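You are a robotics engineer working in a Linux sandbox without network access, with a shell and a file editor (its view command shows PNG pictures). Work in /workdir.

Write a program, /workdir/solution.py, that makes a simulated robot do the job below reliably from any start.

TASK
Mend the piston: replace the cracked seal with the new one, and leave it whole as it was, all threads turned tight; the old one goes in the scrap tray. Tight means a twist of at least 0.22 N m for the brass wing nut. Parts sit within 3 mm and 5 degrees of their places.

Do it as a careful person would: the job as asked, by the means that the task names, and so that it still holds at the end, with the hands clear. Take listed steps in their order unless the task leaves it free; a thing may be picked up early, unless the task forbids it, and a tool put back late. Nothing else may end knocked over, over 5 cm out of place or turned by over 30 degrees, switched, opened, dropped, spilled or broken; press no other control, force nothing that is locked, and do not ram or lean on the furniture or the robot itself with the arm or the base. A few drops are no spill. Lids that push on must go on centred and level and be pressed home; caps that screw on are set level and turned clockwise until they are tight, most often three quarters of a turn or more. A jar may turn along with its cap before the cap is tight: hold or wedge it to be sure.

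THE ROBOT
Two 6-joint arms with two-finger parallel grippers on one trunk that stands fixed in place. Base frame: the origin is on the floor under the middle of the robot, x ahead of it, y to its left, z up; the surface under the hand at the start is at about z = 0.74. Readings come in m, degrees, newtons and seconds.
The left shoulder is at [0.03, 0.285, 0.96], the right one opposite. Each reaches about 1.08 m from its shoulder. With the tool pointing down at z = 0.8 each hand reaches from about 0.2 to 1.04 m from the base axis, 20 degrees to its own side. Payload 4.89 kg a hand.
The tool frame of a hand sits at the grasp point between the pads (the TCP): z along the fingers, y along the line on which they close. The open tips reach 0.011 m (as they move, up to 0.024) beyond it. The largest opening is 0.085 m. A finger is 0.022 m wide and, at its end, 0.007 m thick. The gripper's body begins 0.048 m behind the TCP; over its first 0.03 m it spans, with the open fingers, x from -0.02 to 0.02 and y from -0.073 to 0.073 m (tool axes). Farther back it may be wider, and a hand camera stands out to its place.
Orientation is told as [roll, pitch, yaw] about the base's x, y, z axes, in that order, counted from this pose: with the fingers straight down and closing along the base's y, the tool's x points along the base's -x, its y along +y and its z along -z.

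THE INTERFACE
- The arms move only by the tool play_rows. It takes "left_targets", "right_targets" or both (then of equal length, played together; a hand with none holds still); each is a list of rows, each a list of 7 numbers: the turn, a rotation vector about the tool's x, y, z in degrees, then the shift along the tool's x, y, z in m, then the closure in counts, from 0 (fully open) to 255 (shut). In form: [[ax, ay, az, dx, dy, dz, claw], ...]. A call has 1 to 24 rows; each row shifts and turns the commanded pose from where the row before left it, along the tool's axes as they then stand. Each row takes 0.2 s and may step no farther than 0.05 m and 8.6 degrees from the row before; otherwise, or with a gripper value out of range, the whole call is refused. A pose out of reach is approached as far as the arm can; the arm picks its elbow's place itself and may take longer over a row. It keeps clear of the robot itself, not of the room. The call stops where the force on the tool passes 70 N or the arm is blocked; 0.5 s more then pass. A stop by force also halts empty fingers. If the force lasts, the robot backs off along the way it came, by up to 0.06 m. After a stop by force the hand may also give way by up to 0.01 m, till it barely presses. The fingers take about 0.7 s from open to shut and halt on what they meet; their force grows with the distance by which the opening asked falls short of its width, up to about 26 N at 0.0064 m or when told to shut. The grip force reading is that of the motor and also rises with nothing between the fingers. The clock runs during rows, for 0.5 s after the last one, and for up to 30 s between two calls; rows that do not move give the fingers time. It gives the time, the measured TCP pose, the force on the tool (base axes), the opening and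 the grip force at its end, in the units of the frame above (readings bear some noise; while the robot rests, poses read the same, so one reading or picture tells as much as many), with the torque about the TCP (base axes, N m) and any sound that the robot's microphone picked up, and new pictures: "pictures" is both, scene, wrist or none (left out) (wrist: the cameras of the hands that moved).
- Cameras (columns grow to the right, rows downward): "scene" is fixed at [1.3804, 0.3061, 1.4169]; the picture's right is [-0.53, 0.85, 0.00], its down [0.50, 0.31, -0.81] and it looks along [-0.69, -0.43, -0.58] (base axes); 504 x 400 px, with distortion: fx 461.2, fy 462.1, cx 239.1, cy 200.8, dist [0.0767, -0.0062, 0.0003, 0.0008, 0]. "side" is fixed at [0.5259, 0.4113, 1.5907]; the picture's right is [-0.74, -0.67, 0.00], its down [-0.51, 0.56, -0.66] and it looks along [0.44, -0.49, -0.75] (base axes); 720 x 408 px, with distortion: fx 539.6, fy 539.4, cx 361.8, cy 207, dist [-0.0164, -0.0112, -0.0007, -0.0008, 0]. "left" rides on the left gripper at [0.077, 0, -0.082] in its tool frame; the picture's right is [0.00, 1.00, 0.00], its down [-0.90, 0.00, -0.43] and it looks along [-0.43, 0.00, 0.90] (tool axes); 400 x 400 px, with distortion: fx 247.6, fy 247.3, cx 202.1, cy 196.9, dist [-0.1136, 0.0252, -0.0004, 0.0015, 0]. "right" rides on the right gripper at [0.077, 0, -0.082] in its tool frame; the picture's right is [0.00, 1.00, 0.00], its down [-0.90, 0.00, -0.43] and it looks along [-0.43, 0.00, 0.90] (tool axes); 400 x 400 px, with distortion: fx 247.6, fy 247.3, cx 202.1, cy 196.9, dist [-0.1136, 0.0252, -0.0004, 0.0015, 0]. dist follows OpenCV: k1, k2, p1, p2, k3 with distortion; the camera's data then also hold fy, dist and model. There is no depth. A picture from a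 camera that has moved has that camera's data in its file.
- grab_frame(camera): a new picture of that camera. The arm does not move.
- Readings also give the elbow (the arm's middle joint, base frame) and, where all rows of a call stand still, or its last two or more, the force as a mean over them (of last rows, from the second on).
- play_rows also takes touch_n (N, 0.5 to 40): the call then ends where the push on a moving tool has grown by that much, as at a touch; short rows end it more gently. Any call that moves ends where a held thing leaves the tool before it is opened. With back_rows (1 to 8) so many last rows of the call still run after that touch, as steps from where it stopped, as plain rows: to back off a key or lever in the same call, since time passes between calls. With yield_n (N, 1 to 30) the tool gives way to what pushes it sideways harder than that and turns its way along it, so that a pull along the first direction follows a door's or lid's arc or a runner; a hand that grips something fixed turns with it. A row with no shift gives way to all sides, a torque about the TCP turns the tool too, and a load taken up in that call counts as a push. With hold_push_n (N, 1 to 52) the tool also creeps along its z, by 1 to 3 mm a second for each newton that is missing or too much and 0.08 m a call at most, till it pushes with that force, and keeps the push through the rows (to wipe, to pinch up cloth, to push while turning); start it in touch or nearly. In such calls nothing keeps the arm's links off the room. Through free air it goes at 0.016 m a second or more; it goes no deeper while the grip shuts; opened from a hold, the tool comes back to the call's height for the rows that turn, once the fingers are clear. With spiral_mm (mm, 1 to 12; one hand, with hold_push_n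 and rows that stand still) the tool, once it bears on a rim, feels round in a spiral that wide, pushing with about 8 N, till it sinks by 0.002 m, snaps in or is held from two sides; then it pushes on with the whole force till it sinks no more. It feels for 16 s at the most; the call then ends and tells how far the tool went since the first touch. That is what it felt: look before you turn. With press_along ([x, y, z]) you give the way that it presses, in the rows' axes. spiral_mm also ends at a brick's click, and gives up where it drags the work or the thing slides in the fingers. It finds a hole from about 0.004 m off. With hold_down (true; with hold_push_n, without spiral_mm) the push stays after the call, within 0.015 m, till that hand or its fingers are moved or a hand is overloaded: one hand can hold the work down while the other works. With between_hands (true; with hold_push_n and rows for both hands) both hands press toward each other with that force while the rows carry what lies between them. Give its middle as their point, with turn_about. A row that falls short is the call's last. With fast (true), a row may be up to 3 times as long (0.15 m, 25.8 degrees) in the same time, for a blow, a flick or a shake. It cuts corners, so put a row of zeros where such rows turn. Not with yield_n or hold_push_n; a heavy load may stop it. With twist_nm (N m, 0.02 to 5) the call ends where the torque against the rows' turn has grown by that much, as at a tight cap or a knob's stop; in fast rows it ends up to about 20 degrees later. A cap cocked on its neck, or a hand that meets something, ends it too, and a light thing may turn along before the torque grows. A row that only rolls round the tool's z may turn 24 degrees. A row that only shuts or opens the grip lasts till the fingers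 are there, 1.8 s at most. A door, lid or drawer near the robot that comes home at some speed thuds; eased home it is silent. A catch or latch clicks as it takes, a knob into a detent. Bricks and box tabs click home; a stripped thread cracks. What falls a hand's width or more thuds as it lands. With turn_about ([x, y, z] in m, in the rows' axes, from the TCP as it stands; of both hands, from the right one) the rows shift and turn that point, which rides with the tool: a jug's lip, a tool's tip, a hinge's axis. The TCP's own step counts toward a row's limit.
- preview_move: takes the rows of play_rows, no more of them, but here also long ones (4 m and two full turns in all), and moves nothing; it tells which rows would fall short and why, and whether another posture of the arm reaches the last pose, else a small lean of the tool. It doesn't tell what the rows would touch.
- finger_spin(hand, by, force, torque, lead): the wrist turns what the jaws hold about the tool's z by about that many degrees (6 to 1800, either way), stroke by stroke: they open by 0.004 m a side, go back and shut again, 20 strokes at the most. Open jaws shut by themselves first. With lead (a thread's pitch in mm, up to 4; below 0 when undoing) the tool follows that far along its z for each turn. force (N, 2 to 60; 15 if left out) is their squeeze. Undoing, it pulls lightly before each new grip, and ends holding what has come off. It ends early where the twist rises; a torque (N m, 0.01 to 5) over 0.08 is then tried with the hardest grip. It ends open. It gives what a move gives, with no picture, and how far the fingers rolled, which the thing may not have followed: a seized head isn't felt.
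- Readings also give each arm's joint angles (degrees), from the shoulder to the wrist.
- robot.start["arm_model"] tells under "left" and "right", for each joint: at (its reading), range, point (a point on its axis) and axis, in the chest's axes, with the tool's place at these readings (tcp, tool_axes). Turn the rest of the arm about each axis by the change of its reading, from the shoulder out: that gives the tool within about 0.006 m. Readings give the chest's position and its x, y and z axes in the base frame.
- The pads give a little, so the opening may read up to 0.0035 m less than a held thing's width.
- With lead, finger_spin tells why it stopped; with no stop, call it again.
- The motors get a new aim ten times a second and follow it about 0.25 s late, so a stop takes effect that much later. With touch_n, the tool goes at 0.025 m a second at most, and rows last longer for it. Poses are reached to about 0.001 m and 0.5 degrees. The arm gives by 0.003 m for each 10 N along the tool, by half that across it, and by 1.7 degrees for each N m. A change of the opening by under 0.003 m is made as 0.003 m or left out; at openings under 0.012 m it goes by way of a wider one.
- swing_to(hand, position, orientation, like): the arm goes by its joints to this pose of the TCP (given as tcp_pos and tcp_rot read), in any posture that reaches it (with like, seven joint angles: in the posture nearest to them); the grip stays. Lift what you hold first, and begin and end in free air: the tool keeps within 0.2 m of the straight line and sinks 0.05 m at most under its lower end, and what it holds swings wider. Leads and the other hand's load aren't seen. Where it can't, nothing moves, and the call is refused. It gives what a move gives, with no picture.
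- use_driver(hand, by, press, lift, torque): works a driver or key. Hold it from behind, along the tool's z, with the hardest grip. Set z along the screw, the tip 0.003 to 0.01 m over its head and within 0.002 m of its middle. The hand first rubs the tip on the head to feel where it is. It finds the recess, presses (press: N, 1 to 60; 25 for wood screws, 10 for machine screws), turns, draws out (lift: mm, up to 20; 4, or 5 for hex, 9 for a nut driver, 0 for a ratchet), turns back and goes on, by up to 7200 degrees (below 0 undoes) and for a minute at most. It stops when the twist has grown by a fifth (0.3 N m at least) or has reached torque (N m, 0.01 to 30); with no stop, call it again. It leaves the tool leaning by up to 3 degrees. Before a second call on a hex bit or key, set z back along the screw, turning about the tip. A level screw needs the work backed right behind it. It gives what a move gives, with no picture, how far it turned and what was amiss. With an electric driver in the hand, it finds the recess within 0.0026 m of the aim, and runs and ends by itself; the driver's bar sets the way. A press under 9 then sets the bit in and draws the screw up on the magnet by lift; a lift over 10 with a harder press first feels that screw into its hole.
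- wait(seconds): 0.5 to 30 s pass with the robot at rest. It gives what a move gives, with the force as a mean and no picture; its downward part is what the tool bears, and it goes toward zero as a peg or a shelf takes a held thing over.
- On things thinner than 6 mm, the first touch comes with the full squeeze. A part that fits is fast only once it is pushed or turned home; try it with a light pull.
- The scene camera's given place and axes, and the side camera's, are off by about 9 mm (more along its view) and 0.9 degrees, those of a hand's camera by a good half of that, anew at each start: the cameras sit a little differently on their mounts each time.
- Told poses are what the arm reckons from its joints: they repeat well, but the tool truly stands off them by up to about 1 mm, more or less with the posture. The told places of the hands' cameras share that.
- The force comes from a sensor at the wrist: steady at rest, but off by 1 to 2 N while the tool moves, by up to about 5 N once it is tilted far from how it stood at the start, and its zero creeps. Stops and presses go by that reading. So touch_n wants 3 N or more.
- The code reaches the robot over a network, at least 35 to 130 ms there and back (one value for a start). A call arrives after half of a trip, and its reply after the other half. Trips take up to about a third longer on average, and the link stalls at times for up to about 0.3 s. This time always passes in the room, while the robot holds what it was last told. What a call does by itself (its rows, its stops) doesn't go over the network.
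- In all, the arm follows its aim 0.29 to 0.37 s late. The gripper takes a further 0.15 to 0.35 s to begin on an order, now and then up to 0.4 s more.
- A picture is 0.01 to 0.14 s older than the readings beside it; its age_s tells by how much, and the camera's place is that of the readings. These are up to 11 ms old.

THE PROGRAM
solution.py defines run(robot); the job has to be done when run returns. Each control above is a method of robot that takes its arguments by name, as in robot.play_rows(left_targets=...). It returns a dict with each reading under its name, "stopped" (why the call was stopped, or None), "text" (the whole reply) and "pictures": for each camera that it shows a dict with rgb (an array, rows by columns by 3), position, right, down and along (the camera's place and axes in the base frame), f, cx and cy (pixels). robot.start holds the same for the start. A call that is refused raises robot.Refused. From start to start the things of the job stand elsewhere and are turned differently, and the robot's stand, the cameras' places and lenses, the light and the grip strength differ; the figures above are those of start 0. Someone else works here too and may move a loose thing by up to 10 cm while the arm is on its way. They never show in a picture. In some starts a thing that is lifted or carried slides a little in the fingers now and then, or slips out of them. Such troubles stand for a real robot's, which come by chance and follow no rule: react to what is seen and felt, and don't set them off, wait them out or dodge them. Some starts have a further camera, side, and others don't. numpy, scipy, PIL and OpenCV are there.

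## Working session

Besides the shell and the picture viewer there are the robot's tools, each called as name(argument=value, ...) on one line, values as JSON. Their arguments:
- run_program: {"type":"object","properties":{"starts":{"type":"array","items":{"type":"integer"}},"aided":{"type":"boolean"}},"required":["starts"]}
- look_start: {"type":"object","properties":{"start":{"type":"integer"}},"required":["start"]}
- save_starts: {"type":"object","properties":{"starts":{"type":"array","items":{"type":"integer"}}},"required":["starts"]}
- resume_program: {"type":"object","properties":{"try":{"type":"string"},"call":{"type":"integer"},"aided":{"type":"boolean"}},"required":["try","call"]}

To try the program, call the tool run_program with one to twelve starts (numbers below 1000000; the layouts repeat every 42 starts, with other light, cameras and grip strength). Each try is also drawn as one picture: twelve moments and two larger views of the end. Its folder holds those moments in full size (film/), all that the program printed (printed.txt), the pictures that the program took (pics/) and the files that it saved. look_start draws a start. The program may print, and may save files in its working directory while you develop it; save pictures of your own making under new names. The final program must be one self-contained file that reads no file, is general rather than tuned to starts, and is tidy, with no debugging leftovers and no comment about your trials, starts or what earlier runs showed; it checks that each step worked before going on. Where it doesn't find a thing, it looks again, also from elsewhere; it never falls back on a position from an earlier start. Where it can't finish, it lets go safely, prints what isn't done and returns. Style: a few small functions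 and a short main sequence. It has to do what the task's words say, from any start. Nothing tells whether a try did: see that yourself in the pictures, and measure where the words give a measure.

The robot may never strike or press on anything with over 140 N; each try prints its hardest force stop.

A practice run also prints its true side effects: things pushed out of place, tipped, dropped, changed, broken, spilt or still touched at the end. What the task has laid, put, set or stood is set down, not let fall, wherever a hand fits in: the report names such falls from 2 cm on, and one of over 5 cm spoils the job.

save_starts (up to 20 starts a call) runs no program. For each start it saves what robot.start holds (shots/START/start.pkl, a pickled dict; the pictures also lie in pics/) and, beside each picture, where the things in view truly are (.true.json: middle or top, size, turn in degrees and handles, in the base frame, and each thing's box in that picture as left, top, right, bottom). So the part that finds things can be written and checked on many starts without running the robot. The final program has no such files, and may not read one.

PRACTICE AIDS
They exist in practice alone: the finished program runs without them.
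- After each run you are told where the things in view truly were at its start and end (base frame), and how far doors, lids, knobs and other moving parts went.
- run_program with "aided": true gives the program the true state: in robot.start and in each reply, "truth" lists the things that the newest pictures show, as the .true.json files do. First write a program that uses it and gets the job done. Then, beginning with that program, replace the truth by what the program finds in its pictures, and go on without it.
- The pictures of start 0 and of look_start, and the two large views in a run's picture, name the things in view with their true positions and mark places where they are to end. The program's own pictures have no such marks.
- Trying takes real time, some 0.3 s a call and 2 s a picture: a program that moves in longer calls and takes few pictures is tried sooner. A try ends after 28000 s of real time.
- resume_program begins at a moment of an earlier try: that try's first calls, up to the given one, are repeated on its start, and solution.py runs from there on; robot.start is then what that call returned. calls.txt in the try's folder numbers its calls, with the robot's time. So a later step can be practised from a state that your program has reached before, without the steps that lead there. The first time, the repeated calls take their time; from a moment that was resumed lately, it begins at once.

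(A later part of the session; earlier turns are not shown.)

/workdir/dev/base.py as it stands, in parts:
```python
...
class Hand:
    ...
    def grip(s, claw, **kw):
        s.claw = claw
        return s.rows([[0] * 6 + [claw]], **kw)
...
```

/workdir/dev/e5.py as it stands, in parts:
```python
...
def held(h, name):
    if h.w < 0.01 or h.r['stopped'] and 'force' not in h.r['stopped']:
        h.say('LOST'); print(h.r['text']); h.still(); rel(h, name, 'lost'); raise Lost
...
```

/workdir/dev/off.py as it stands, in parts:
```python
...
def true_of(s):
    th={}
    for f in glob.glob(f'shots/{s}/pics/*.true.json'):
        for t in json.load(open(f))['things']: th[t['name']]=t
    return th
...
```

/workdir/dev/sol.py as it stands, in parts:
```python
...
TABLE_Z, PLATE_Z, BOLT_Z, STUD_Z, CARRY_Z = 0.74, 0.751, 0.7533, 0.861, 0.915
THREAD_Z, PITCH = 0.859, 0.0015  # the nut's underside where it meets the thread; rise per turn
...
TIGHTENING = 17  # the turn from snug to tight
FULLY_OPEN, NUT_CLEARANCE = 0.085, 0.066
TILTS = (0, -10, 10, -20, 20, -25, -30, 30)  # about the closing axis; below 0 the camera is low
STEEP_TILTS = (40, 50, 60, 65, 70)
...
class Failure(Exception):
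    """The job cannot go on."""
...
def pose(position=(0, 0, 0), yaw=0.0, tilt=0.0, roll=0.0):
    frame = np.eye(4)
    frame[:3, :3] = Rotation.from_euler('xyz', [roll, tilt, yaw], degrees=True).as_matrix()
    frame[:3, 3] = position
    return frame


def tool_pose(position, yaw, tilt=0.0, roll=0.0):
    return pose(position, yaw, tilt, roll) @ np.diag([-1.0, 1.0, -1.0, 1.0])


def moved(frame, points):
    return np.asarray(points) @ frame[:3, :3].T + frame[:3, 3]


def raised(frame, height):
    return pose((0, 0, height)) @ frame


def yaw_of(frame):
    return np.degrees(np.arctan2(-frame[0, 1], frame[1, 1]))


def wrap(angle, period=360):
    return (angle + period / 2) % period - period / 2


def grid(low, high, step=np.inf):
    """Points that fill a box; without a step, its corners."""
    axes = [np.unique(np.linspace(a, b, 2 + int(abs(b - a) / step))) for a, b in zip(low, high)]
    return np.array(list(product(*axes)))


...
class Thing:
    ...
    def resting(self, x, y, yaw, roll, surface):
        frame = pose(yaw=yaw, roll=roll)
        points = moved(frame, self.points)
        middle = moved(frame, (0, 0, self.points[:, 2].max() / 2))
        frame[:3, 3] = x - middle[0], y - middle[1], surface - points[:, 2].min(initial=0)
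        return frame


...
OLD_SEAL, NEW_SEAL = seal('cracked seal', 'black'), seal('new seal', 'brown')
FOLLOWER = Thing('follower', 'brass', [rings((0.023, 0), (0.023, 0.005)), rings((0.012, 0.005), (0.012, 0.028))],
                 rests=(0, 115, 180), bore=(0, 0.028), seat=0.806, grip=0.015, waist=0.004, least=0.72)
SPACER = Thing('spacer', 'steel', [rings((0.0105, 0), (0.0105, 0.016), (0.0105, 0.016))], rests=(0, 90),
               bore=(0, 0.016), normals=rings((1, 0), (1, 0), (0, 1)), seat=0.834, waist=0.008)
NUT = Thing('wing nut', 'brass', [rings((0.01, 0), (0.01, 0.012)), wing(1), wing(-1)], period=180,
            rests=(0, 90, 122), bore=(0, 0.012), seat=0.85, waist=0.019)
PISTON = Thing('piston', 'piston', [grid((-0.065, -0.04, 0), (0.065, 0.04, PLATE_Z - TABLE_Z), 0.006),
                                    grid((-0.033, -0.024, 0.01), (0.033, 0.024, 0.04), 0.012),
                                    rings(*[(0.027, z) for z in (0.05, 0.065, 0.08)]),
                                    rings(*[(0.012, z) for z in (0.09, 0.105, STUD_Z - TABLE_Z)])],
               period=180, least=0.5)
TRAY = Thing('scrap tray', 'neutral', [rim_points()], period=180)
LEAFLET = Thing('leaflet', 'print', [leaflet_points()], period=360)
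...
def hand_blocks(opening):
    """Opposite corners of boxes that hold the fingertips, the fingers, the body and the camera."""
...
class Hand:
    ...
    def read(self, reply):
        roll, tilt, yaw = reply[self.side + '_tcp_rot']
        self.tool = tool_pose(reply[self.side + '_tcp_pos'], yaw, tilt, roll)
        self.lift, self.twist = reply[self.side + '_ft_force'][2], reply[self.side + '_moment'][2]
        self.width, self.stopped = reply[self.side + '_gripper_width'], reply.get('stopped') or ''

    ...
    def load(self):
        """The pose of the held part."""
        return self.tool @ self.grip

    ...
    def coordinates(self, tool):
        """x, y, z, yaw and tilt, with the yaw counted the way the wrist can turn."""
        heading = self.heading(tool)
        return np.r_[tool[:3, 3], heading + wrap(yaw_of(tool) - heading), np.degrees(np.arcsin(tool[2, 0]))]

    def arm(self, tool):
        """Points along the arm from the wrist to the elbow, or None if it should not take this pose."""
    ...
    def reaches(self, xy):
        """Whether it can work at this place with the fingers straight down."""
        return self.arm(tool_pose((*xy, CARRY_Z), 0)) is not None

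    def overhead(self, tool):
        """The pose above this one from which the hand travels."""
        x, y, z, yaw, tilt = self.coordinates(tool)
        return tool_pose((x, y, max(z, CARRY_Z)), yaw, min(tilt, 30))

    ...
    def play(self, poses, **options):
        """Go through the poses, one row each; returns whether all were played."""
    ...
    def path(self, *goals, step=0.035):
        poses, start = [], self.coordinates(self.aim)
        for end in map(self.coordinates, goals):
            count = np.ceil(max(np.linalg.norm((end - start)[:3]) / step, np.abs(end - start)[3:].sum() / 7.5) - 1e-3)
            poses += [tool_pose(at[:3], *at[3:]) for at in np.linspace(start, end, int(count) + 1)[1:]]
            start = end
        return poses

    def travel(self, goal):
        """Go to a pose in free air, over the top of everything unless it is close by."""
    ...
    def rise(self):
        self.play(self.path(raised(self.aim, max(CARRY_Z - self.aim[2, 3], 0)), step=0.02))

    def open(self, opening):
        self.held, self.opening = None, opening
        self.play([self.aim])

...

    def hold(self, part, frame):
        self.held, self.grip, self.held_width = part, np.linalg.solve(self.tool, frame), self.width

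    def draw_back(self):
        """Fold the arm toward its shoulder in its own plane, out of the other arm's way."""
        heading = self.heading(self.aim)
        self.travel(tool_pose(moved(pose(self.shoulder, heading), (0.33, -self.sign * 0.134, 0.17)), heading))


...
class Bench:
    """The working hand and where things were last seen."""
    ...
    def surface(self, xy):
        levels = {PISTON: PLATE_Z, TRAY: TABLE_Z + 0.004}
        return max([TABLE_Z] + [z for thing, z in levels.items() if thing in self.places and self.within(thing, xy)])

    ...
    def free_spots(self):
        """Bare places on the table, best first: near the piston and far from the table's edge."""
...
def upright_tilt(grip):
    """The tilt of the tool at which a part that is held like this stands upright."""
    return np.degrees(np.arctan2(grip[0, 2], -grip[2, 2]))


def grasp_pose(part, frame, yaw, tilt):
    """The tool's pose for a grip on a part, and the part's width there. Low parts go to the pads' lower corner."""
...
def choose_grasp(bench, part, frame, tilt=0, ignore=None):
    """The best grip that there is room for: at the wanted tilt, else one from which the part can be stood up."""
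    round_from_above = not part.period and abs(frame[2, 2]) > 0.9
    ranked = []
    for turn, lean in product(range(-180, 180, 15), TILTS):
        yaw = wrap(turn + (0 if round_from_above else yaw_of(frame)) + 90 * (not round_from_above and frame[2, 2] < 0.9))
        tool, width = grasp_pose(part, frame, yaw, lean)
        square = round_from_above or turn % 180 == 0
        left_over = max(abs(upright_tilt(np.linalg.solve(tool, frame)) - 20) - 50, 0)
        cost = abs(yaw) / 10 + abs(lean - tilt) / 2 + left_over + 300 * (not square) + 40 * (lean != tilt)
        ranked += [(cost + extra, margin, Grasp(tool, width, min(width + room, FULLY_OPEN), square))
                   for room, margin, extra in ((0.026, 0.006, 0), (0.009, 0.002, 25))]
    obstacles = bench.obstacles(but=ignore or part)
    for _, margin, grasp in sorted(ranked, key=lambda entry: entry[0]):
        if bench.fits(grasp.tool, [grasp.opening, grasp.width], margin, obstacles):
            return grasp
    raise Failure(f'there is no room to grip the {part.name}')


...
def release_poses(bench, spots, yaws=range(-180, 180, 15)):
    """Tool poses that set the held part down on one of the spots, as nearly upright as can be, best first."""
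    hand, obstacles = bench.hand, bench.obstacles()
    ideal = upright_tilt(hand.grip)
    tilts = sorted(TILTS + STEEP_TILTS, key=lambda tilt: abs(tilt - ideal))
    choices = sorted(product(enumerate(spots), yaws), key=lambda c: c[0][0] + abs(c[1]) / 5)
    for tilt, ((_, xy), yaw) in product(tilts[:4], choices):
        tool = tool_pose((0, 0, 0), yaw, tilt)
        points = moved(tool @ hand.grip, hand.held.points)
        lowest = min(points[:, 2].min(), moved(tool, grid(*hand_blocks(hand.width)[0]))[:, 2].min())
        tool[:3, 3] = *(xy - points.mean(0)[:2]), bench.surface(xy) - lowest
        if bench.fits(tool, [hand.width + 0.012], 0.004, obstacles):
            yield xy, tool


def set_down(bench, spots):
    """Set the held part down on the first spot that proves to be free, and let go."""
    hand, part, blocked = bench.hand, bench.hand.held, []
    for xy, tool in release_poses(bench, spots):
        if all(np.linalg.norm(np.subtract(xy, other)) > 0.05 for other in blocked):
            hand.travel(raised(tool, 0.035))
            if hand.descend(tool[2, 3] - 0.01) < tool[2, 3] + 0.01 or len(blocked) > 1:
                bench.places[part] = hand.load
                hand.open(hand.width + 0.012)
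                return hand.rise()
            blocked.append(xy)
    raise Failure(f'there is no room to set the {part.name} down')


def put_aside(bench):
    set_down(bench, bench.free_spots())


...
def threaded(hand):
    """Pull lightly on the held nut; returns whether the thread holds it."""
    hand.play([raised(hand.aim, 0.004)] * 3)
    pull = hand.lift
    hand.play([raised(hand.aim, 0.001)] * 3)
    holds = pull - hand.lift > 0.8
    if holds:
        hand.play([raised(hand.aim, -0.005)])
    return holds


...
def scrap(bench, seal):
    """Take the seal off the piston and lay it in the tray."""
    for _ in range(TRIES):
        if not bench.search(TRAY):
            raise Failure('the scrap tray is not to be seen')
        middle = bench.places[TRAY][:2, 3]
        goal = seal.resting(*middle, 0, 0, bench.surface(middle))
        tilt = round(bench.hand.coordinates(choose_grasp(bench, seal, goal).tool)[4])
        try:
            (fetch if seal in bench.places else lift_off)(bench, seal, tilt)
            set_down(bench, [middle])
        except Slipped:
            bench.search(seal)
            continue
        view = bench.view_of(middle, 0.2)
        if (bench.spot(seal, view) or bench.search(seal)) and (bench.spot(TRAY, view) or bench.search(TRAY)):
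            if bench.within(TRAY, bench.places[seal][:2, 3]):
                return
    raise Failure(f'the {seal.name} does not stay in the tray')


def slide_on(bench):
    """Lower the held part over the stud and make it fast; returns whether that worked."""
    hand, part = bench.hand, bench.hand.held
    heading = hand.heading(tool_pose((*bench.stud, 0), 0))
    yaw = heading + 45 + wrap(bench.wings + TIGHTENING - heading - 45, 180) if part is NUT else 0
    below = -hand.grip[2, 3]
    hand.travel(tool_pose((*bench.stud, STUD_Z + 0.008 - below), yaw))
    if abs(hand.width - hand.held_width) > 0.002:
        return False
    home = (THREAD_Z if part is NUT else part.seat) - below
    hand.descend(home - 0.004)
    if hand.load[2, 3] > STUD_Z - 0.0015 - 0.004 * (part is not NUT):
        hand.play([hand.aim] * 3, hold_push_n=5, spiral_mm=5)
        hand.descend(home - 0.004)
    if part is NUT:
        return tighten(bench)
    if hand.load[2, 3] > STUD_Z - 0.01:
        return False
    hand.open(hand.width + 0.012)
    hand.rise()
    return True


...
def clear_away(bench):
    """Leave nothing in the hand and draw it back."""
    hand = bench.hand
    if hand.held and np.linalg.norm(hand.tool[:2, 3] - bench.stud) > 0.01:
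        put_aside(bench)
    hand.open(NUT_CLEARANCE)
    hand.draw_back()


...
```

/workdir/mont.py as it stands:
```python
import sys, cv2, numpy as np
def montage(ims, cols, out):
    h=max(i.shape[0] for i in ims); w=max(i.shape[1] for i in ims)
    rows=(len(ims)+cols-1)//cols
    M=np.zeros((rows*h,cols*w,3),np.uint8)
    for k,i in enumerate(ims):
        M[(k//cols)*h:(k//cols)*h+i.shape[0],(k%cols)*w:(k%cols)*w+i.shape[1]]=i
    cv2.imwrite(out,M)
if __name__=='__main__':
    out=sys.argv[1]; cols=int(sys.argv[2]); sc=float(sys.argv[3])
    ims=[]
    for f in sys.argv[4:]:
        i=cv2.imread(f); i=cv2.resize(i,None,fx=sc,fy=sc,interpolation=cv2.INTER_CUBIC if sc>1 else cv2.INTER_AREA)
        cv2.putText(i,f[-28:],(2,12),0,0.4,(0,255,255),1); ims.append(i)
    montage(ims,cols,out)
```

```bash
cd /workdir && for s in 1 2 9 22 26; do grep -E "^(at|fix|cal)" runs/010_start$s/printed.txt | cut -c1-130; echo; done; grep -E "^(pull|turn|r |press|back|tight|still|start|mount)" runs/009*/printed.txt runs/008*/printed.txt | cut -c1-230 | head -60
```

```text
cal        t=6.1 p=[ 0.7775 -0.0208  1.0155] e=[-34.1  39.2  93.4] rpy=[-0.2  7.  -0. ] F=[ 0.  -0.2  0.1] M=[ 0.05 -0.01 -0.02] w
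cal        t=9.7 p=[0.7449 0.0105 1.0161] e=[-35.1  39.2  85.8] rpy=[-13.   10.1  87.9] F=[ 0.  -0.4  0.3] M=[0.05 0.01 0.01] w=0.
cal        t=16.5 p=[ 0.7483 -0.0787  0.9998] e=[-31.7  39.4  87.1] rpy=[ 13.7  19.5 -85.6] F=[-0.3 -0.3  0.6] M=[-0.02  0.02  0.0
cal        t=18.8 p=[0.7511 0.034  0.9904] e=[-28.9  39.3  87. ] rpy=[ 13.6 -19.7 -94.9] F=[ 0.5 -0.2  0.4] M=[ 0.06  0.06 -0.03] 
cal        t=20.6 p=[ 0.7486 -0.0209  0.9997] e=[-31.4  39.1  86.7] rpy=[ 12.9  -0.1 -90.3] F=[-0.1  0.1  0.7] M=[-0.01  0.03  0. 
cal        t=24.1 p=[ 0.7469 -0.0206  1.0089] e=[-33.1  39.4  85.9] rpy=[ -0.2 -12.9  -0.2] F=[-0.1  0.2  0.1] M=[-0.03  0.    0. 
at         t=31.8 p=[ 0.6185 -0.086   0.8148] e=[ 6.5 39.  52.8] rpy=[ -0.2 -12.9  -0.3] F=[-0.6 -0.2  0.9] M=[ 0.02 -0.04  0.03] 
fix        t=33.2 p=[ 0.6124 -0.1244  0.762 ] e=[0.4 0.6 0. ] rpy=[ -0.2 -12.8  -0.3] F=[0.  0.2 0.4] M=[-0.05  0.03  0.  ] w=0.08
fix        t=34.4 p=[ 0.6119 -0.1257  0.7619] e=[-0.1 -0.7 -0.1] rpy=[ -0.2 -12.9  -0.3] F=[-0.1  0.   0.6] M=[ 0.    0.04 -0.01] 
at         t=65.5 p=[ 0.6132 -0.126   0.7618] e=[ 0.2  0.  -0.2] rpy=[-0.1  0.   0.1] F=[-0.3 -0.2  0.7] M=[ 0.02 -0.05  0.01] w=0
fix        t=66.7 p=[ 0.6131 -0.126   0.7619] e=[ 0.1  0.  -0.1] rpy=[-0.1  0.   0.1] F=[-0.5 -0.2  0.8] M=[ 0.03 -0.07  0.01] w=0
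fix        t=67.9 p=[ 0.6131 -0.126   0.7619] e=[ 0.1  0.  -0.1] rpy=[-0.1  0.   0.1] F=[ 0.  -0.2  0.3] M=[0.03 0.   0.  ] w=0.08

cal        t=5.5 p=[0.7921 0.0274 0.9712] e=[-19.5 -12.6  49.1] rpy=[-0.2 13.  -0.1] F=[ 0.6 -0.3  0.8] M=[ 0.06  0.06 -0.03] w=0.
cal        t=8.9 p=[0.7601 0.0589 0.9757] e=[-19.9 -12.4  45.4] rpy=[-7.  10.3 88.5] F=[-0.2  0.  -0.4] M=[-0.02 -0.05  0.01] w=0.
cal        t=15.2 p=[ 0.7615 -0.031   0.9587] e=[-18.5 -12.9  46. ] rpy=[  7.3  19.5 -87.8] F=[ 0.1 -0.2  1.1] M=[-0.03  0.05  0.0
cal        t=17.3 p=[0.7634 0.0826 0.9486] e=[-16.6 -12.1  45.2] rpy=[  7.3 -20.2 -92.6] F=[-0.9  0.1 -0.7] M=[-0.06 -0.16  0.06] 
cal        t=18.8 p=[0.7618 0.0273 0.9583] e=[-18.2 -12.7  45.3] rpy=[  7.   -0.2 -90. ] F=[-0.4 -0.1 -0.2] M=[ 0.   -0.05  0.  ] 
cal        t=22.1 p=[0.7618 0.0275 0.9679] e=[-18.2 -12.5  44.9] rpy=[-0.2 -7.   0. ] F=[-0.2  0.1  0.2] M=[-0.02 -0.03  0.01] w=0
at         t=28.5 p=[0.6374 0.0084 0.7907] e=[  1.4 -13.6  28.7] rpy=[-0.2 -7.  -0.1] F=[-0.1  0.3 -0.1] M=[-0.07 -0.02  0.  ] w=0
fix        t=29.6 p=[0.6359 0.0227 0.7623] e=[-0.1  0.7  0.3] rpy=[-0.2 -7.  -0.1] F=[-0.2 -0.6  0.5] M=[ 0.09 -0.03  0.03] w=0.08
fix        t=30.6 p=[0.636  0.0225 0.7624] e=[0.  0.5 0.4] rpy=[-0.2 -7.  -0.1] F=[-0.5 -0.3  0.3] M=[ 0.04 -0.08  0.01] w=0.0851 
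at         t=54.3 p=[0.5707 0.1245 0.7618] e=[-0.3 -0.5 -0.2] rpy=[-0.1  0.  -0.1] F=[-0.4 -0.3  0.5] M=[ 0.05 -0.05  0.01] w=0.08
fix        t=55.3 p=[0.5719 0.1252 0.7618] e=[ 0.9  0.2 -0.2] rpy=[-0.1  0.  -0.1] F=[-0.6 -0.4  0.5] M=[ 0.05 -0.09  0.02] w=0.08
fix        t=56.4 p=[0.5705 0.1256 0.7619] e=[-0.5  0.6 -0.1] rpy=[-0.1  0.  -0.1] F=[ 0.2 -0.4  0.3] M=[0.04 0.02 0.03] w=0.0851 

cal        t=14.1 p=[ 0.811  -0.1598  0.9219] e=[-0.6  0.2 -0.2] rpy=[ 0.2 20.1  0.1] F=[-0.6 -0.1  0.2] M=[ 0.01 -0.06  0.02] w=0
cal        t=17.7 p=[ 0.779  -0.1282  0.9299] e=[-1.   0.5 -0.4] rpy=[-0.1 10.  89.9] F=[0.1 0.1 0. ] M=[-0.01  0.01 -0.01] w=0.08
cal        t=24.5 p=[ 0.7797 -0.218   0.9128] e=[-0.3  0.1  0.1] rpy=[  0.   20.1 -90. ] F=[-0.4  0.6  0.8] M=[-0.1  -0.06  0.  ] 
cal        t=27.8 p=[ 0.7794 -0.1059  0.903 ] e=[-0.6 -0.6 -0.4] rpy=[  0.1 -20.2 -89.8] F=[ 0.1  0.4 -0.1] M=[-0.04  0.04 -0.03] 
cal        t=30.5 p=[ 0.7792 -0.1598  0.9117] e=[-0.8  0.2 -1.3] rpy=[  0.1  -0.2 -90. ] F=[-0.4  0.5  0.2] M=[-0.09 -0.06  0.01] 
cal        t=34.2 p=[ 0.7795 -0.1592  0.9217] e=[-0.5  0.8 -1.3] rpy=[ 0.   0.  -0.3] F=[-0.4  0.5 -0.1] M=[-0.07 -0.04  0.01] w=0
at         t=41.8 p=[ 0.6815 -0.0357  0.7605] e=[-0.5  0.3 -1.5] rpy=[ 0.   0.  -0.4] F=[0.1 0.4 0.1] M=[-0.06  0.02 -0.01] w=0.08
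fix        t=43.0 p=[ 0.682  -0.0363  0.7623] e=[ 0.  -0.3  0.3] rpy=[ 0.   0.  -0.4] F=[-0.4  0.3  0.3] M=[-0.06 -0.05  0.01] w=0
fix        t=44.3 p=[ 0.6819 -0.0362  0.7621] e=[-0.1 -0.2  0.1] rpy=[ 0.   0.  -0.4] F=[-0.2  0.4  0.2] M=[-0.08 -0.02  0.01] w=0
at         t=76.6 p=[ 0.6821 -0.0352  0.7617] e=[ 0.1 -0.2 -0.3] rpy=[0.1 0.  0.2] F=[-0.2  0.5  1. ] M=[-0.08 -0.03  0.01] w=0.08
fix        t=77.8 p=[ 0.6821 -0.0352  0.7616] e=[ 0.1 -0.2 -0.4] rpy=[0.1 0.  0.2] F=[-0.1  0.6  0.9] M=[-0.09 -0.01  0.  ] w=0.08
fix        t=79.0 p=[ 0.6818 -0.0346  0.7622] e=[-0.2  0.4  0.2] rpy=[0.1 0.  0.3] F=[0.2 0.3 0.6] M=[-0.04  0.03  0.01] w=0.0848 

cal        t=13.3 p=[ 0.833  -0.1101  0.989 ] e=[-28.6  -0.1  66.9] rpy=[-0.2 10.5  0. ] F=[ 0.2  0.2 -0.7] M=[-0.04  0.04  0.02] 
cal        t=16.7 p=[ 0.8003 -0.0791  0.9921] e=[-29.7  -0.4  61.8] rpy=[-9.3 10.1 88.4] F=[ 0.3 -0.4  0.3] M=[ 0.05  0.02 -0.01] 
cal        t=23.2 p=[ 0.8029 -0.1692  0.9752] e=[-27.1  -1.1  62.5] rpy=[  9.7  19.6 -86.9] F=[-0.3  0.8  1. ] M=[-0.15  0.   -0.0
cal        t=25.4 p=[ 0.8047 -0.0554  0.9658] e=[-25.3  -0.1  62.4] rpy=[  9.7 -19.6 -93.5] F=[ 0.5  0.3 -0.4] M=[-0.07  0.03 -0.0
cal        t=27.0 p=[ 0.8027 -0.11    0.9759] e=[-27.3   0.   62.9] rpy=[  9.2  -0.1 -89.9] F=[-0.3  0.5  0.1] M=[-0.08 -0.02 -0.0
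cal        t=30.4 p=[ 0.8014 -0.11    0.9845] e=[-28.6  -0.   61.5] rpy=[-0.1 -9.1 -0.1] F=[ 0.1  0.4 -0.4] M=[-0.06  0.01 -0.02] 
at         t=37.7 p=[ 0.6051 -0.0551  0.7899] e=[ 0.1 -0.1 27.9] rpy=[ 0.  -9.1 -0.1] F=[0.3 0.2 0.2] M=[-0.03  0.04  0.01] w=0.08
fix        t=38.8 p=[ 0.6051 -0.0548  0.7619] e=[ 0.1  0.2 -0.1] rpy=[-0.1 -9.1 -0.1] F=[0.  0.  0.8] M=[-0.02  0.02  0.01] w=0.08
fix        t=39.9 p=[ 0.6052 -0.0548  0.7619] e=[ 0.2  0.2 -0.1] rpy=[ 0.  -9.1 -0.1] F=[-0.1  0.   0.5] M=[-0.02 -0.01  0.01] w=0
at         t=68.7 p=[ 0.6049 -0.0547  0.7619] e=[-0.1  0.3 -0.1] rpy=[-0.2 -0.2 -0.1] F=[-0.3 -0.1 -0.1] M=[ 0.   -0.05  0.  ] w=0
fix        t=69.8 p=[ 0.6057 -0.0554  0.762 ] e=[ 0.7 -0.4  0. ] rpy=[-0.2 -0.2 -0.1] F=[-0.6  0.2 -0.4] M=[-0.03 -0.09  0.01] w=0
fix        t=70.9 p=[ 0.6048 -0.0548  0.7619] e=[-0.2  0.2 -0.1] rpy=[-0.2 -0.2 -0.1] F=[-0.2  0.4 -0.1] M=[-0.06 -0.05  0.  ] w=0

cal        t=5.4 p=[ 0.7767 -0.0205  1.0179] e=[-34.9  39.5  95.8] rpy=[-0.1  6.6 -0.1] F=[-0.1 -0.5 -0.3] M=[0.06 0.   0.02] w=0.
cal        t=8.8 p=[0.744  0.0105 1.0188] e=[-36.   39.2  88.5] rpy=[-13.3  10.1  87.6] F=[-0.2 -1.6 -0.7] M=[ 0.18 -0.07  0.05] w
cal        t=15.5 p=[ 0.7481 -0.0786  1.0018] e=[-31.9  39.5  89.1] rpy=[ 13.7  19.3 -85.2] F=[ 0.4  0.5 -0.8] M=[-0.05  0.02  0. 
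cal        t=17.7 p=[0.7503 0.0338 0.9929] e=[-29.7  39.1  89.5] rpy=[ 13.8 -19.6 -94.9] F=[ 0.4 -2.7  0.1] M=[0.36 0.04 0.05] w=0
cal        t=19.4 p=[ 0.7481 -0.0201  1.002 ] e=[-31.9  39.9  89. ] rpy=[ 12.9  -0.3 -90.3] F=[-0.2 -1.2 -0.4] M=[ 0.16 -0.05  0.0
cal        t=22.9 p=[ 0.7458 -0.0203  1.0113] e=[-34.2  39.7  88.3] rpy=[ -0.2 -13.2   0.1] F=[ 0.  -1.1 -0.4] M=[ 0.14 -0.03  0.0
at         t=30.8 p=[0.5684 0.1074 0.8043] e=[ 8.4 39.4 42.3] rpy=[ -0.2 -13.2   0.1] F=[ 0.4 -0.3  0.5] M=[0.05 0.07 0.02] w=0.08
fix        t=32.2 p=[0.56   0.068  0.7616] e=[ 0.   0.  -0.4] rpy=[ -0.2 -13.2   0.1] F=[ 0.4 -1.1  0.2] M=[0.14 0.04 0.04] w=0.08
fix        t=33.3 p=[0.56   0.0681 0.7616] e=[ 0.   0.1 -0.4] rpy=[ -0.2 -13.2   0.1] F=[ 0.5 -1.1  0.3] M=[0.15 0.05 0.05] w=0.08
at         t=63.7 p=[0.5599 0.0679 0.762 ] e=[-0.1 -0.1  0. ] rpy=[-0.1  0.1 -0.1] F=[ 0.1 -0.4 -0.4] M=[0.07 0.01 0.02] w=0.0852 
fix        t=64.9 p=[0.5599 0.0679 0.7621] e=[-0.1 -0.1  0.1] rpy=[-0.1  0.1 -0.1] F=[ 0.3 -0.5 -0.3] M=[0.07 0.03 0.02] w=0.0852 
fix        t=66.0 p=[0.5599 0.0679 0.7621] e=[-0.1 -0.1  0.1] rpy=[-0.1  0.1 -0.1] F=[ 0.3 -0.5 -0.4] M=[0.06 0.02 0.02] w=0.0852 

runs/009_start4/printed.txt:start      t=233.0 p=[ 0.7799 -0.0101  0.8833] e=[0. 0. 0.] rpy=[-0.2 -0.1 90.1] F=[ 0.3 -0.1  1.7] M=[0.01 0.02 0.02] w=0.0195 ff=42.1 q7=111.8 stop=stopped in row 5 (left hand): the force on the tool 
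runs/009_start4/printed.txt:press      t=234.2 p=[ 0.7799 -0.0101  0.8833] e=[0.  0.  1.5] rpy=[-0.2 -0.1 90.1] F=[0.3 0.  2.8] M=[0.01 0.02 0.02] w=0.0195 ff=42.6 q7=111.8 stop=None 
runs/009_start4/printed.txt:r          t=235.3 p=[ 0.78   -0.0101  0.8831] e=[ 0.1 -0.   1.5] rpy=[-0.2 -0.1 45.2] F=[ 0.8 -0.2  3.2] M=[0.03 0.07 0.04] w=0.0195 ff=41.9 q7=66.9 stop=None 
runs/009_start4/printed.txt:r          t=236.5 p=[ 0.78   -0.0101  0.8829] e=[ 0.1 -0.   1.5] rpy=[-0.2 -0.1  0.2] F=[ 0.4 -0.2  3.3] M=[-0.01 -0.01  0.06] w=0.0195 ff=41.8 q7=21.8 stop=None 
runs/009_start4/printed.txt:r          t=237.6 p=[ 0.7799 -0.01    0.8827] e=[-0.   0.1  1.5] rpy=[  0.   -0.2 -45. ] F=[0.5 0.2 3.3] M=[-0.01  0.03  0.06] w=0.0192 ff=41.7 q7=-23.4 stop=None 
runs/009_start4/printed.txt:r          t=238.8 p=[ 0.7799 -0.0099  0.8825] e=[-0.   0.2  1.4] rpy=[  0.1  -0.1 -90.1] F=[0.5 0.1 3.2] M=[0.01 0.02 0.05] w=0.0192 ff=41.8 q7=-68.5 stop=None 
runs/009_start4/printed.txt:pull       t=239.9 p=[ 0.7799 -0.0099  0.8825] e=[-0.   0.2 -2.6] rpy=[  0.1  -0.1 -90. ] F=[ 0.  -0.1 -6.7] M=[ 0.01 -0.12 -0.01] w=0.0192 ff=42.5 q7=-68.4 stop=None 
runs/009_start4/printed.txt:back       t=241.2 p=[ 0.7799 -0.0099  0.8825] e=[-0.   0.2 -0.1] rpy=[  0.2  -0.1 -90. ] F=[-0.9  0.2 -0.9] M=[ 0.04 -0.04  0.  ] w=0.0192 ff=41.8 q7=-68.3 stop=None 
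runs/009_start4/printed.txt:turn0      t=248.5 p=[ 0.7798 -0.01    0.882 ] e=[-0.1  0.1  0.2] rpy=[ -0.1  -0.1 -89.9] F=[0.4 0.  0.3] M=[0.01 0.04 0.06] w=0.0183 ff=41.3 q7=-68.3 stop=None 
runs/009_start4/printed.txt:turn1      t=255.8 p=[ 0.7797 -0.0103  0.8808] e=[-0.2 -0.2 -0.3] rpy=[ -0.1  -0.1 -89.7] F=[ 0.  -0.5  0. ] M=[0.03 0.05 0.06] w=0.0183 ff=41.6 q7=-68.0 stop=None 
runs/009_start4/printed.txt:turn2      t=262.9 p=[ 0.7801 -0.0101  0.88  ] e=[ 0.2 -0.  -0.3] rpy=[ -0.1  -0.1 -89.7] F=[0.4 0.  0.1] M=[0.   0.01 0.04] w=0.0183 ff=42.6 q7=-68.0 stop=None 
runs/009_start4/printed.txt:turn3      t=269.9 p=[ 0.7799 -0.0102  0.8792] e=[-0.  -0.1 -0.4] rpy=[  0.1  -0.2 -90. ] F=[ 1.  -0.8  0.4] M=[0.1  0.18 0.05] w=0.0183 ff=42.5 q7=-68.3 stop=None 
runs/009_start4/printed.txt:turn4      t=277.1 p=[ 0.7799 -0.0101  0.8787] e=[-0.  -0.  -0.1] rpy=[ -0.1  -0.1 -89.8] F=[ 0.1 -0.3  0.3] M=[0.   0.   0.06] w=0.0183 ff=41.6 q7=-68.2 stop=None 
runs/009_start4/printed.txt:turn5      t=284.1 p=[ 0.78   -0.0101  0.8776] e=[ 0.1 -0.  -0.5] rpy=[  0.   -0.1 -90.1] F=[ 0.8 -0.2  0.1] M=[-0.02  0.05  0.05] w=0.0183 ff=41.8 q7=-68.4 stop=None 
runs/009_start4/printed.txt:turn6      t=291.4 p=[ 0.7798 -0.0101  0.8769] e=[-0.1 -0.  -0.4] rpy=[  0.   -0.1 -90.1] F=[ 0.4 -0.3  0.5] M=[0.02 0.01 0.04] w=0.0183 ff=41.6 q7=-68.5 stop=None 
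runs/009_start4/printed.txt:turn7      t=298.9 p=[ 0.78   -0.0098  0.8762] e=[ 0.1  0.3 -0.4] rpy=[  0.   -0.2 -90. ] F=[ 1.3 -0.4  0.3] M=[0.09 0.23 0.06] w=0.0183 ff=41.9 q7=-68.5 stop=None 
runs/009_start4/printed.txt:turn8      t=306.0 p=[ 0.7798 -0.0099  0.8754] e=[-0.1  0.2 -0.4] rpy=[  0.   -0.1 -90. ] F=[0.4 0.1 0.3] M=[-0.02  0.02  0.05] w=0.0183 ff=41.8 q7=-68.4 stop=None 
runs/009_start4/printed.txt:turn9      t=317.0 p=[ 0.7798 -0.0103  0.8747] e=[-0.1 -0.2 -0.4] rpy=[ -0.1  -0.1 -89.8] F=[-0.2  0.1 -1.9] M=[ 0.05 -0.04  0.02] w=0.0183 ff=42.2 q7=-68.1 stop=None 
runs/009_start4/printed.txt:turn10     t=328.1 p=[ 0.7799 -0.01    0.8757] e=[-0.   0.1  1.4] rpy=[  0.    0.1 -90.1] F=[-4.   1.8  1.2] M=[-0.03 -0.04  0.07] w=0.0183 ff=41.6 q7=-68.4 stop=None 
runs/009_start4/printed.txt:turn11     t=334.8 p=[ 0.7798 -0.0104  0.8756] e=[0. 0. 0.] rpy=[-0.2  0.1 71.9] F=[0.  0.3 0.9] M=[-0.01  0.06 -0.12] w=0.0183 ff=41.7 q7=93.6 stop=stopped in row 4 (left hand): the torque grew by the 
runs/009_start4/printed.txt:still      t=336.3 p=[ 0.7798 -0.0104  0.8756] e=[0. 0. 0.] rpy=[-0.2  0.1 72.4] F=[ 0.4 -0.1  0.3] M=[ 0.01  0.06 -0.05] w=0.0183 ff=41.9 q7=94.1 stop=None 
runs/009_start4/printed.txt:tight      t=337.2 p=[ 0.7798 -0.0104  0.8756] e=[0. 0. 0.] rpy=[-0.2  0.1 70.7] F=[0.4 0.  0.3] M=[0.   0.06 0.15] w=0.0183 ff=42.0 q7=92.4 stop=None 
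runs/009_start4/printed.txt:tight      t=338.2 p=[ 0.7798 -0.0104  0.8756] e=[0. 0. 0.] rpy=[-0.2  0.1 68.8] F=[ 1.  -0.5  0.2] M=[0.03 0.07 0.18] w=0.0183 ff=41.8 q7=90.4 stop=None 
runs/009_start4/printed.txt:tight      t=339.1 p=[ 0.7798 -0.0104  0.8756] e=[0. 0. 0.] rpy=[-0.1  0.1 66.7] F=[-0.3  0.   0.5] M=[0.02 0.01 0.19] w=0.0183 ff=41.4 q7=88.4 stop=None 
runs/009_start4/printed.txt:tight      t=340.1 p=[ 0.7798 -0.0104  0.8756] e=[0. 0. 0.] rpy=[-0.1  0.1 64.9] F=[ 0.3 -0.1  0.1] M=[0.01 0.04 0.2 ] w=0.0183 ff=41.8 q7=86.6 stop=None 
runs/009_start4/printed.txt:tight      t=341.0 p=[ 0.7798 -0.0103  0.8756] e=[0.  0.1 0. ] rpy=[-0.1  0.1 63. ] F=[-0.4  0.3  0.5] M=[-0.02  0.02  0.24] w=0.0183 ff=42.3 q7=84.7 stop=None 
runs/009_start4/printed.txt:tight      t=342.0 p=[ 0.7798 -0.0103  0.8756] e=[0.  0.1 0. ] rpy=[-0.1  0.2 60.8] F=[0.  0.3 0.8] M=[-0.01  0.07  0.26] w=0.0183 ff=41.8 q7=82.5 stop=None 
runs/009_start4/printed.txt:tight      t=342.9 p=[ 0.7798 -0.0103  0.8756] e=[0.  0.1 0. ] rpy=[-0.1  0.2 59.1] F=[ 0.3 -0.1  0.6] M=[0.01 0.04 0.32] w=0.0183 ff=41.5 q7=80.7 stop=None 
runs/009_start4/printed.txt:tight      t=343.9 p=[ 0.7799 -0.0103  0.8756] e=[0.1 0.1 0. ] rpy=[-0.1  0.2 57. ] F=[ 0.2 -0.1  0.5] M=[0.02 0.01 0.32] w=0.0183 ff=42.1 q7=78.6 stop=None 
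runs/009_start4/printed.txt:tight      t=344.9 p=[ 0.7799 -0.0102  0.8756] e=[0.1 0.2 0. ] rpy=[-0.1  0.2 55. ] F=[ 0.  -0.1  0.3] M=[ 0.01 -0.01  0.39] w=0.0183 ff=41.6 q7=76.6 stop=None 
runs/009_start4/printed.txt:tight      t=345.8 p=[ 0.7799 -0.0102  0.8756] e=[0.1 0.2 0. ] rpy=[-0.1  0.2 53.1] F=[ 0.  -0.1  0.3] M=[0.   0.   0.42] w=0.0183 ff=42.0 q7=74.7 stop=None 
runs/009_start4/printed.txt:tight      t=346.8 p=[ 0.7799 -0.0102  0.8756] e=[0.1 0.2 0. ] rpy=[-0.1  0.2 51.3] F=[-0.1  0.1  0.6] M=[0.05 0.07 0.46] w=0.0189 ff=41.9 q7=72.9 stop=None 
runs/009_start4/printed.txt:tight      t=347.7 p=[ 0.78   -0.0101  0.8756] e=[0.2 0.3 0. ] rpy=[-0.1  0.2 49.5] F=[ 0.1 -0.1 -0.2] M=[-0.05 -0.07  0.47] w=0.0189 ff=41.8 q7=71.1 stop=None 
runs/009_start4/printed.txt:tight      t=348.7 p=[ 0.78   -0.0101  0.8755] e=[ 0.2  0.3 -0.1] rpy=[-0.1  0.2 47. ] F=[ 0.3 -0.2  0.1] M=[0.01 0.02 0.41] w=0.0189 ff=41.9 q7=68.6 stop=None 
runs/009_start4/printed.txt:tight      t=349.6 p=[ 0.78   -0.0101  0.8755] e=[ 0.2  0.3 -0.1] rpy=[ 0.   0.2 45.1] F=[ 0.  -0.3  0.6] M=[0.06 0.04 0.4 ] w=0.0192 ff=41.5 q7=66.7 stop=None 
runs/008_start13/printed.txt:pull10     t=95.7 p=[ 0.7793 -0.0619  0.8837] e=[-0.7 -1.9 -1.6] rpy=[ 0.1  0.4 89.8] F=[-1.3 -6.7 -3.4] M=[-0.16 -0.12 -0.01] w=0.0196 ff=37.9 q7=114.6 stop=None 
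runs/008_start13/printed.txt:pull11     t=104.2 p=[ 0.7794 -0.0617  0.8861] e=[-0.6 -1.7  0.1] rpy=[ 0.2  0.6 89.9] F=[-2.4 -6.5 -1.3] M=[-0.06 -0.07  0.01] w=0.0196 ff=38.1 q7=114.6 stop=None 
runs/008_start4/printed.txt:pull10     t=97.4 p=[ 0.7798 -0.0108  0.884 ] e=[-0.2 -0.8 -1.3] rpy=[-0.2  0.  90.3] F=[ 4.4 -4.5 -3.6] M=[-0.04 -0.01 -0.04] w=0.0195 ff=41.4 q7=112.1 stop=None 
runs/008_start4/printed.txt:pull11     t=105.7 p=[ 0.7794 -0.0094  0.8869] e=[-0.6  0.6  0.9] rpy=[-0.1  0.  90.1] F=[-0.2 -0.4 -0.3] M=[ 0.04 -0.04  0.01] w=0.0195 ff=41.7 q7=111.7 stop=None 
runs/008_start4/printed.txt:mount      t=182.3 p=[ 0.779  -0.0104  0.8252] e=[0. 0. 0.] rpy=[-0.1 -0.3  0.3] F=[0.  0.  0.4] M=[ 0.   -0.01  0.02] w=0.0537 ff=40.8 q7=22.0 stop=stopped in row 18 (left hand): the force on the tool 
runs/008_start4/printed.txt:mount      t=200.4 p=[ 0.7803 -0.01    0.8402] e=[0. 0. 0.] rpy=[-0.   0.2 -0.1] F=[ 0.  -0.3  0.6] M=[ 0.04 -0.03  0.02] w=0.024 ff=41.8 q7=21.5 stop=stopped in row 17 (left hand): the force on the too
runs/008_start4/printed.txt:mount      t=216.1 p=[ 0.78   -0.0098  0.8594] e=[0. 0. 0.] rpy=[-0.   0.2 -0.1] F=[0.5 0.1 0.9] M=[-0.04  0.03  0.03] w=0.0207 ff=42.5 q7=21.5 stop=stopped in row 10 (left hand): the force on the tool 
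runs/008_start4/printed.txt:mount      t=233.0 p=[ 0.7799 -0.0102  0.8834] e=[0. 0. 0.] rpy=[-0.2 -0.1 90.1] F=[ 0.3 -0.1  1.7] M=[0.01 0.02 0.02] w=0.0195 ff=41.5 q7=111.8 stop=stopped in row 5 (left hand): the force on the tool 
```

```bash
cd /workdir && python3 - <<'EOF'
s=open('dev/sol.py').read()
def rep(a,b,n=1):
    global s
    assert s.count(a)>=1,a
    s=s.replace(a,b)
rep("""    round_from_above = not part.period and abs(frame[2, 2]) > 0.9
    ranked = []
    for turn, lean in product(range(-180, 180, 15), TILTS):
        yaw = wrap(turn + (0 if round_from_above else yaw_of(frame)) + 90 * (not round_from_above and frame[2, 2] < 0.9))
        tool, width = grasp_pose(part, frame, yaw, lean)
        square = round_from_above or turn % 180 == 0
        left_over = max(abs(upright_tilt(np.linalg.solve(tool, frame)) - 20) - 50, 0)
        cost = abs(yaw) / 10 + abs(lean - tilt) / 2 + left_over + 300 * (not square) + 40 * (lean != tilt)
""","""    upright, any_way = frame[2, 2] > 0.9, not part.period and abs(frame[2, 2]) > 0.9
    across = 0 if any_way else np.degrees(np.arctan2(frame[1, 0], frame[0, 0])) + (0 if upright else 90)
    ranked = []
    for turn, lean in product(range(-180, 180, 15), TILTS):
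        tool, width = grasp_pose(part, frame, across + turn, lean)
        square = any_way or turn % 180 == 0
        ideal = upright_tilt(np.linalg.solve(tool, frame))
        cost = (abs(wrap(across + turn)) / 10 + abs(lean - tilt) / 2 + 40 * (upright and lean != tilt)
                + abs(ideal - np.clip(ideal, min(TILTS), max(STEEP_TILTS))) + 300 * (not square))
""")
rep("""        self.held, self.grip, self.held_width = part, np.linalg.solve(self.tool, frame), self.width
""","""        self.held, self.grip, self.held_width = part, np.linalg.solve(self.tool, frame), self.width
        self.grip[1, 3] = 0  # the closing fingers centre it
""")
rep("""        \"\"\"Fold the arm toward its shoulder in its own plane, out of the other arm's way.\"\"\"
        heading = self.heading(self.aim)
        self.travel(tool_pose(moved(pose(self.shoulder, heading), (0.33, -self.sign * 0.134, 0.17)), heading))
""","""        \"\"\"Fold the arm toward its shoulder, out of the other arm's way.\"\"\"
        self.travel(tool_pose(self.shoulder + (0.33, -self.sign * 0.134, 0.17), 0))
""")
rep("""    hand.play([raised(hand.aim, 0.004)] * 3)
    pull = hand.lift
    hand.play([raised(hand.aim, 0.001)] * 3)
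    holds = pull - hand.lift > 0.8
    if holds:
        hand.play([raised(hand.aim, -0.005)])
    return holds
""","""    hand.play([raised(hand.aim, 0.0045)] * 3)
    holds = hand.lift < -3
    if holds:
        hand.play([raised(hand.aim, -0.0045)])
    return holds
""")
rep("""    \"\"\"Set the held part down on the first spot that proves to be free, and let go.\"\"\"
""","""    \"\"\"Set the held part down on the first spot that proves to be free; returns whether one did.\"\"\"
""")
rep("""                hand.open(hand.width + 0.012)
                return hand.rise()
            blocked.append(xy)
    raise Failure(f'there is no room to set the {part.name} down')


def put_aside(bench):
    set_down(bench, bench.free_spots())
""","""                hand.let_go()
                return True
            blocked.append(xy)
    return False


def put_aside(bench):
    if not set_down(bench, bench.free_spots()):
        raise Failure(f'there is no room to set the {bench.hand.held.name} down')
""")
rep("""    def hold(self, part, frame):""","""    def let_go(self):
        self.open(self.width + LETTING_GO)
        self.rise()

    def hold(self, part, frame):""")
rep("""    hand.open(hand.width + 0.012)
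    hand.rise()
    return True
""","""    hand.let_go()
    return True
""")
rep("[hand.width + 0.012], 0.004","[hand.width + LETTING_GO], 0.002")
rep("FULLY_OPEN, NUT_CLEARANCE = 0.085, 0.066","FULLY_OPEN, NUT_CLEARANCE, LETTING_GO = 0.085, 0.066, 0.009")
rep("((0.026, 0.006, 0), (0.009, 0.002, 25))","((0.026, 0.006, 0), (LETTING_GO, 0.002, 25))")
rep("""            set_down(bench, [middle])
""","""            if not set_down(bench, [middle]):
                put_aside(bench)
                continue
""")
rep("""    below = -hand.grip[2, 3]
    hand.travel(tool_pose((*bench.stud, STUD_Z + 0.008 - below), yaw))
""","""    hand.travel(tool_pose((*bench.stud, STUD_Z + 0.008), yaw) @ pose(-hand.grip[:3, 3]))
""")
rep("    home = (THREAD_Z if part is NUT else part.seat) - below\n","    home = (THREAD_Z if part is NUT else part.seat) + hand.grip[2, 3]\n")
rep("""    if hand.held and np.linalg.norm(hand.tool[:2, 3] - bench.stud) > 0.01:
""","""    if hand.held and np.linalg.norm(hand.load[:3, 3] - (*bench.stud, THREAD_Z - 0.005)) > 0.01:
""")
open('dev/sol.py','w').write(s)
EOF
cat > dev/feas.py <<'EOF'
import sys; sys.path[:0]=['.','dev']
import pickle, time
from sol import *
from off import true_of
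class R: pass
for s in range(42):
    r=R(); r.start=pickle.load(open(f'shots/{s}/start.pkl','rb')); b=Bench(r); T=true_of(s)
    if 'piston leaflet' not in T and s+42<48: T={**true_of(s+42),**T}
    c=np.array(T['brass wing nut']['centre'][:2]); t0=time.time()
    if not b.hand.reaches(c+(0.015,0)): b.hand,b.idle=b.idle,b.hand
    b.idle.tool=tool_pose(b.idle.shoulder+(0.33,-b.idle.sign*0.134,0.17),0); h=b.hand
    b.places[PISTON]=pose((*c,TABLE_Z)); b.places[TRAY]=pose((*T['scrap']['top'][:2],TABLE_Z)); b.places[NEW_SEAL]=pose((*T['new seal']['centre'][:2],TABLE_Z))
    L=T.get('piston leaflet'); b.places[LEAFLET]=pose((*L['centre'][:2],TABLE_Z),L['yaw']-180) if L else pose((c[0],c[1]-0.2,TABLE_Z))
    b.edge=cv2.convexHull((c+grid((-0.35,-0.3),(0.3,0.2))).astype(np.float32))
    out=[s,h.side,round(h.heading(tool_pose((*c,0),0)))]
    def d(t): x=h.coordinates(t); return '(%.2f %.2f y%d t%d)'%(x[0]-c[0],x[1]-c[1],round(x[3]),round(x[4]))
    for p in (NUT,SPACER,FOLLOWER):
        fr=pose((*c,p.seat)); g=choose_grasp(b,p,fr,0,ignore=PISTON); h.tool=g.tool; h.width=g.width; h.hold(p,fr)
        sp=b.free_spots(); xy,t=next(release_poses(b,sp)); b.places[p]=t@h.grip; out+=[len(sp),d(t)]
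    mid=b.places[TRAY][:2,3]; g=choose_grasp(b,OLD_SEAL,OLD_SEAL.resting(*mid,0,0,b.surface(mid))); tilt=round(h.coordinates(g.tool)[4]); out+=['tray',d(g.tool),round(g.opening*1000)]
    fr=pose((*c,OLD_SEAL.seat)); g=choose_grasp(b,OLD_SEAL,fr,tilt,ignore=PISTON); h.tool=g.tool; h.width=g.width; h.hold(OLD_SEAL,fr); out+=[d(g.tool)]
    x=next(release_poses(b,[mid]),None); out+=[x and d(x[1])]
    for p in (NEW_SEAL,FOLLOWER,SPACER,NUT):
        g=choose_grasp(b,p,b.places[p]); x=h.coordinates(g.tool); out+=['y%d t%d o%d'%(round(x[3]),round(x[4]),g.opening*1000)]; b.places.pop(p)
    print(*out,'%.1fs'%(time.time()-t0))
EOF
python3 dev/feas.py
```

```text
Traceback (most recent call last):
  File "/workdir/dev/feas.py", line 20, in <module>
    mid=b.places[TRAY][:2,3]; g=choose_grasp(b,OLD_SEAL,OLD_SEAL.resting(*mid,0,0,b.surface(mid))); tilt=round(h.coordinates(g.tool)[4]); out+=['tray',d(g.tool),round(g.opening*1000)]
                                ~~~~~~~~~~~~^^^^^^^^^^^^^^^^^^^^^^^^^^^^^^^^^^^^^^^^^^^^^^^^^^^^^^
  File "/workdir/dev/sol.py", line 651, in choose_grasp
    raise Failure(f'there is no room to grip the {part.name}')
sol.Failure: there is no room to grip the cracked seal
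```

```bash
cd /workdir && cat > dev/feas2.py <<'EOF'
import sys; sys.path[:0]=['.','dev']
import pickle, time
from sol import *
from off import true_of
class R: pass
for s in (0,4):
    r=R(); r.start=pickle.load(open(f'shots/{s}/start.pkl','rb')); b=Bench(r); T=true_of(s)
    c=np.array(T['brass wing nut']['centre'][:2])
    if not b.hand.reaches(c+(0.015,0)): b.hand,b.idle=b.idle,b.hand
    h=b.hand; print(h.side,h.shoulder)
    b.places[PISTON]=pose((*c,TABLE_Z)); b.places[TRAY]=pose((*T['scrap']['top'][:2],TABLE_Z))
    mid=b.places[TRAY][:2,3]; fr=OLD_SEAL.resting(*mid,0,0,b.surface(mid))
    for tilt in (-10,-20,-25,-30):
      for yaw in range(-60,61,15):
        tool,w=grasp_pose(OLD_SEAL,fr,yaw,tilt); a=h.arm(tool); a2=h.arm(h.overhead(tool))
        if a is None or a2 is None: continue
        o=[]
        for th in (PISTON,TRAY):
            ob=moved(b.places[th],th.points); bl=hand_blocks(w+0.009); local=moved(np.linalg.inv(tool),ob)[:,None]
            g=np.linalg.norm(local-np.clip(local,bl[:,0],bl[:,1]),axis=2).min(0); o+=[np.round(g*1000).astype(int),round(np.linalg.norm(ob[:,None]-a,axis=2).min()*1000)]
        print(tilt,yaw,*o)
EOF
python3 dev/feas2.py; python3 - <<'EOF'
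import pickle,json
d=pickle.load(open('/workdir/shots/0/start.pkl','rb')); print(json.dumps(d['arm_model']['right']))
EOF
```

```text
right [ 0.0603 -0.4199  0.9601]
-25 15 [106  89 102  85  96  79  80  66   5] 87 [ 6 10  1  7 13 13 36 57 43] 221
-25 30 [115  81 112  75 106  66  69  54  19] 96 [ 6 12  0 12 13 14 36 57 41] 219
-30 0 [96 96 90 91 83 83 81 51  0] 73 [10 10  2  2 11 11 33 54 44] 215
-30 15 [104  87  99  81  91  75  74  51   0] 75 [ 6 10  0  7 11 11 33 52 39] 218
-30 30 [114  79 109  72 102  62  63  40  12] 86 [ 5 12  0 13 11 11 33 51 36] 215
-30 45 [124  74 120  67 114  54  57  44  30] 105 [ 7 17  1 14 11 11 33 51 36] 214
left [0.0599 0.42   0.96  ]
-25 -45 [ 76 126  69 124  57 121  61  57  62] 141 [17  8 15  1 13 13 36 57 41] 217
-25 -30 [ 81 117  75 114  63 109  66  52  41] 122 [12  6 12  0 14 13 36 57 41] 218
-25 -15 [ 88 107  83 103  74  98  74  56  14] 107 [10  6  7  1 13 13 36 57 43] 220
-25 0 [97 98 93 94 87 88 87 67  5] 96 [10 10  2  2 13 13 36 59 47] 216
-30 -60 [ 72 134  65 133  52 130  56  72  80] 163 [20 11 11  5 11 11 33 52 39] 215
-30 -45 [ 74 125  67 122  54 118  56  54  57] 141 [17  7 14  1 11 11 33 51 36] 213
-30 -30 [ 79 115  72 111  60 106  60  42  34] 119 [12  5 13  0 11 11 33 51 36] 214
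-30 -15 [ 86 106  79 100  70  94  69  42   7] 99 [10  6  7  0 11 11 33 52 39] 217
-30 0 [96 96 90 91 83 83 81 51  0] 84 [10 10  2  2 11 11 33 54 44] 211
-30 15 [104  87  99  81  91  75  74  51   0] 79 [ 6 10  0  7 11 11 33 52 39] 209
{"at": [5.9, -3.73, 0.0, 98.89, 95.21, 89.93, 6.02], "range": [[-170.0, 170.0], [-95.0, 112.0], [0.0, 0.0], [2.0, 164.0], [-66.0, 273.0], [-170.0, 170.0], [-175.0, 175.0]], "point": [[0.06, -0.42, 0.0], [0.0458, -0.2827, 0.0], [0.0458, -0.2827, 0.0], [0.0318, -0.4159, 0.4241], [0.4201, -0.3757, 0.3889], [0.4071, -0.2494, 0.3889], [0.5066, -0.239, 0.289]], "axis": [[0.0, 0.0, 1.0], [-0.1028, 0.9947, 0.0], [0.0, 0.0, 0.0], [-0.1028, 0.9947, 0.0], [0.1028, -0.9947, 0.0], [-0.9947, -0.1028, -0.0009], [0.0008, 0.0014, -1.0]], "slides": [false, false, false, false, false, false, false], "tcp": [0.5067, -0.2388, 0.1469], "tool_axes": [[-1.0, 0.0021, -0.0008], [0.0021, 1.0, 0.0014], [0.0008, 0.0014, -1.0]]}
```

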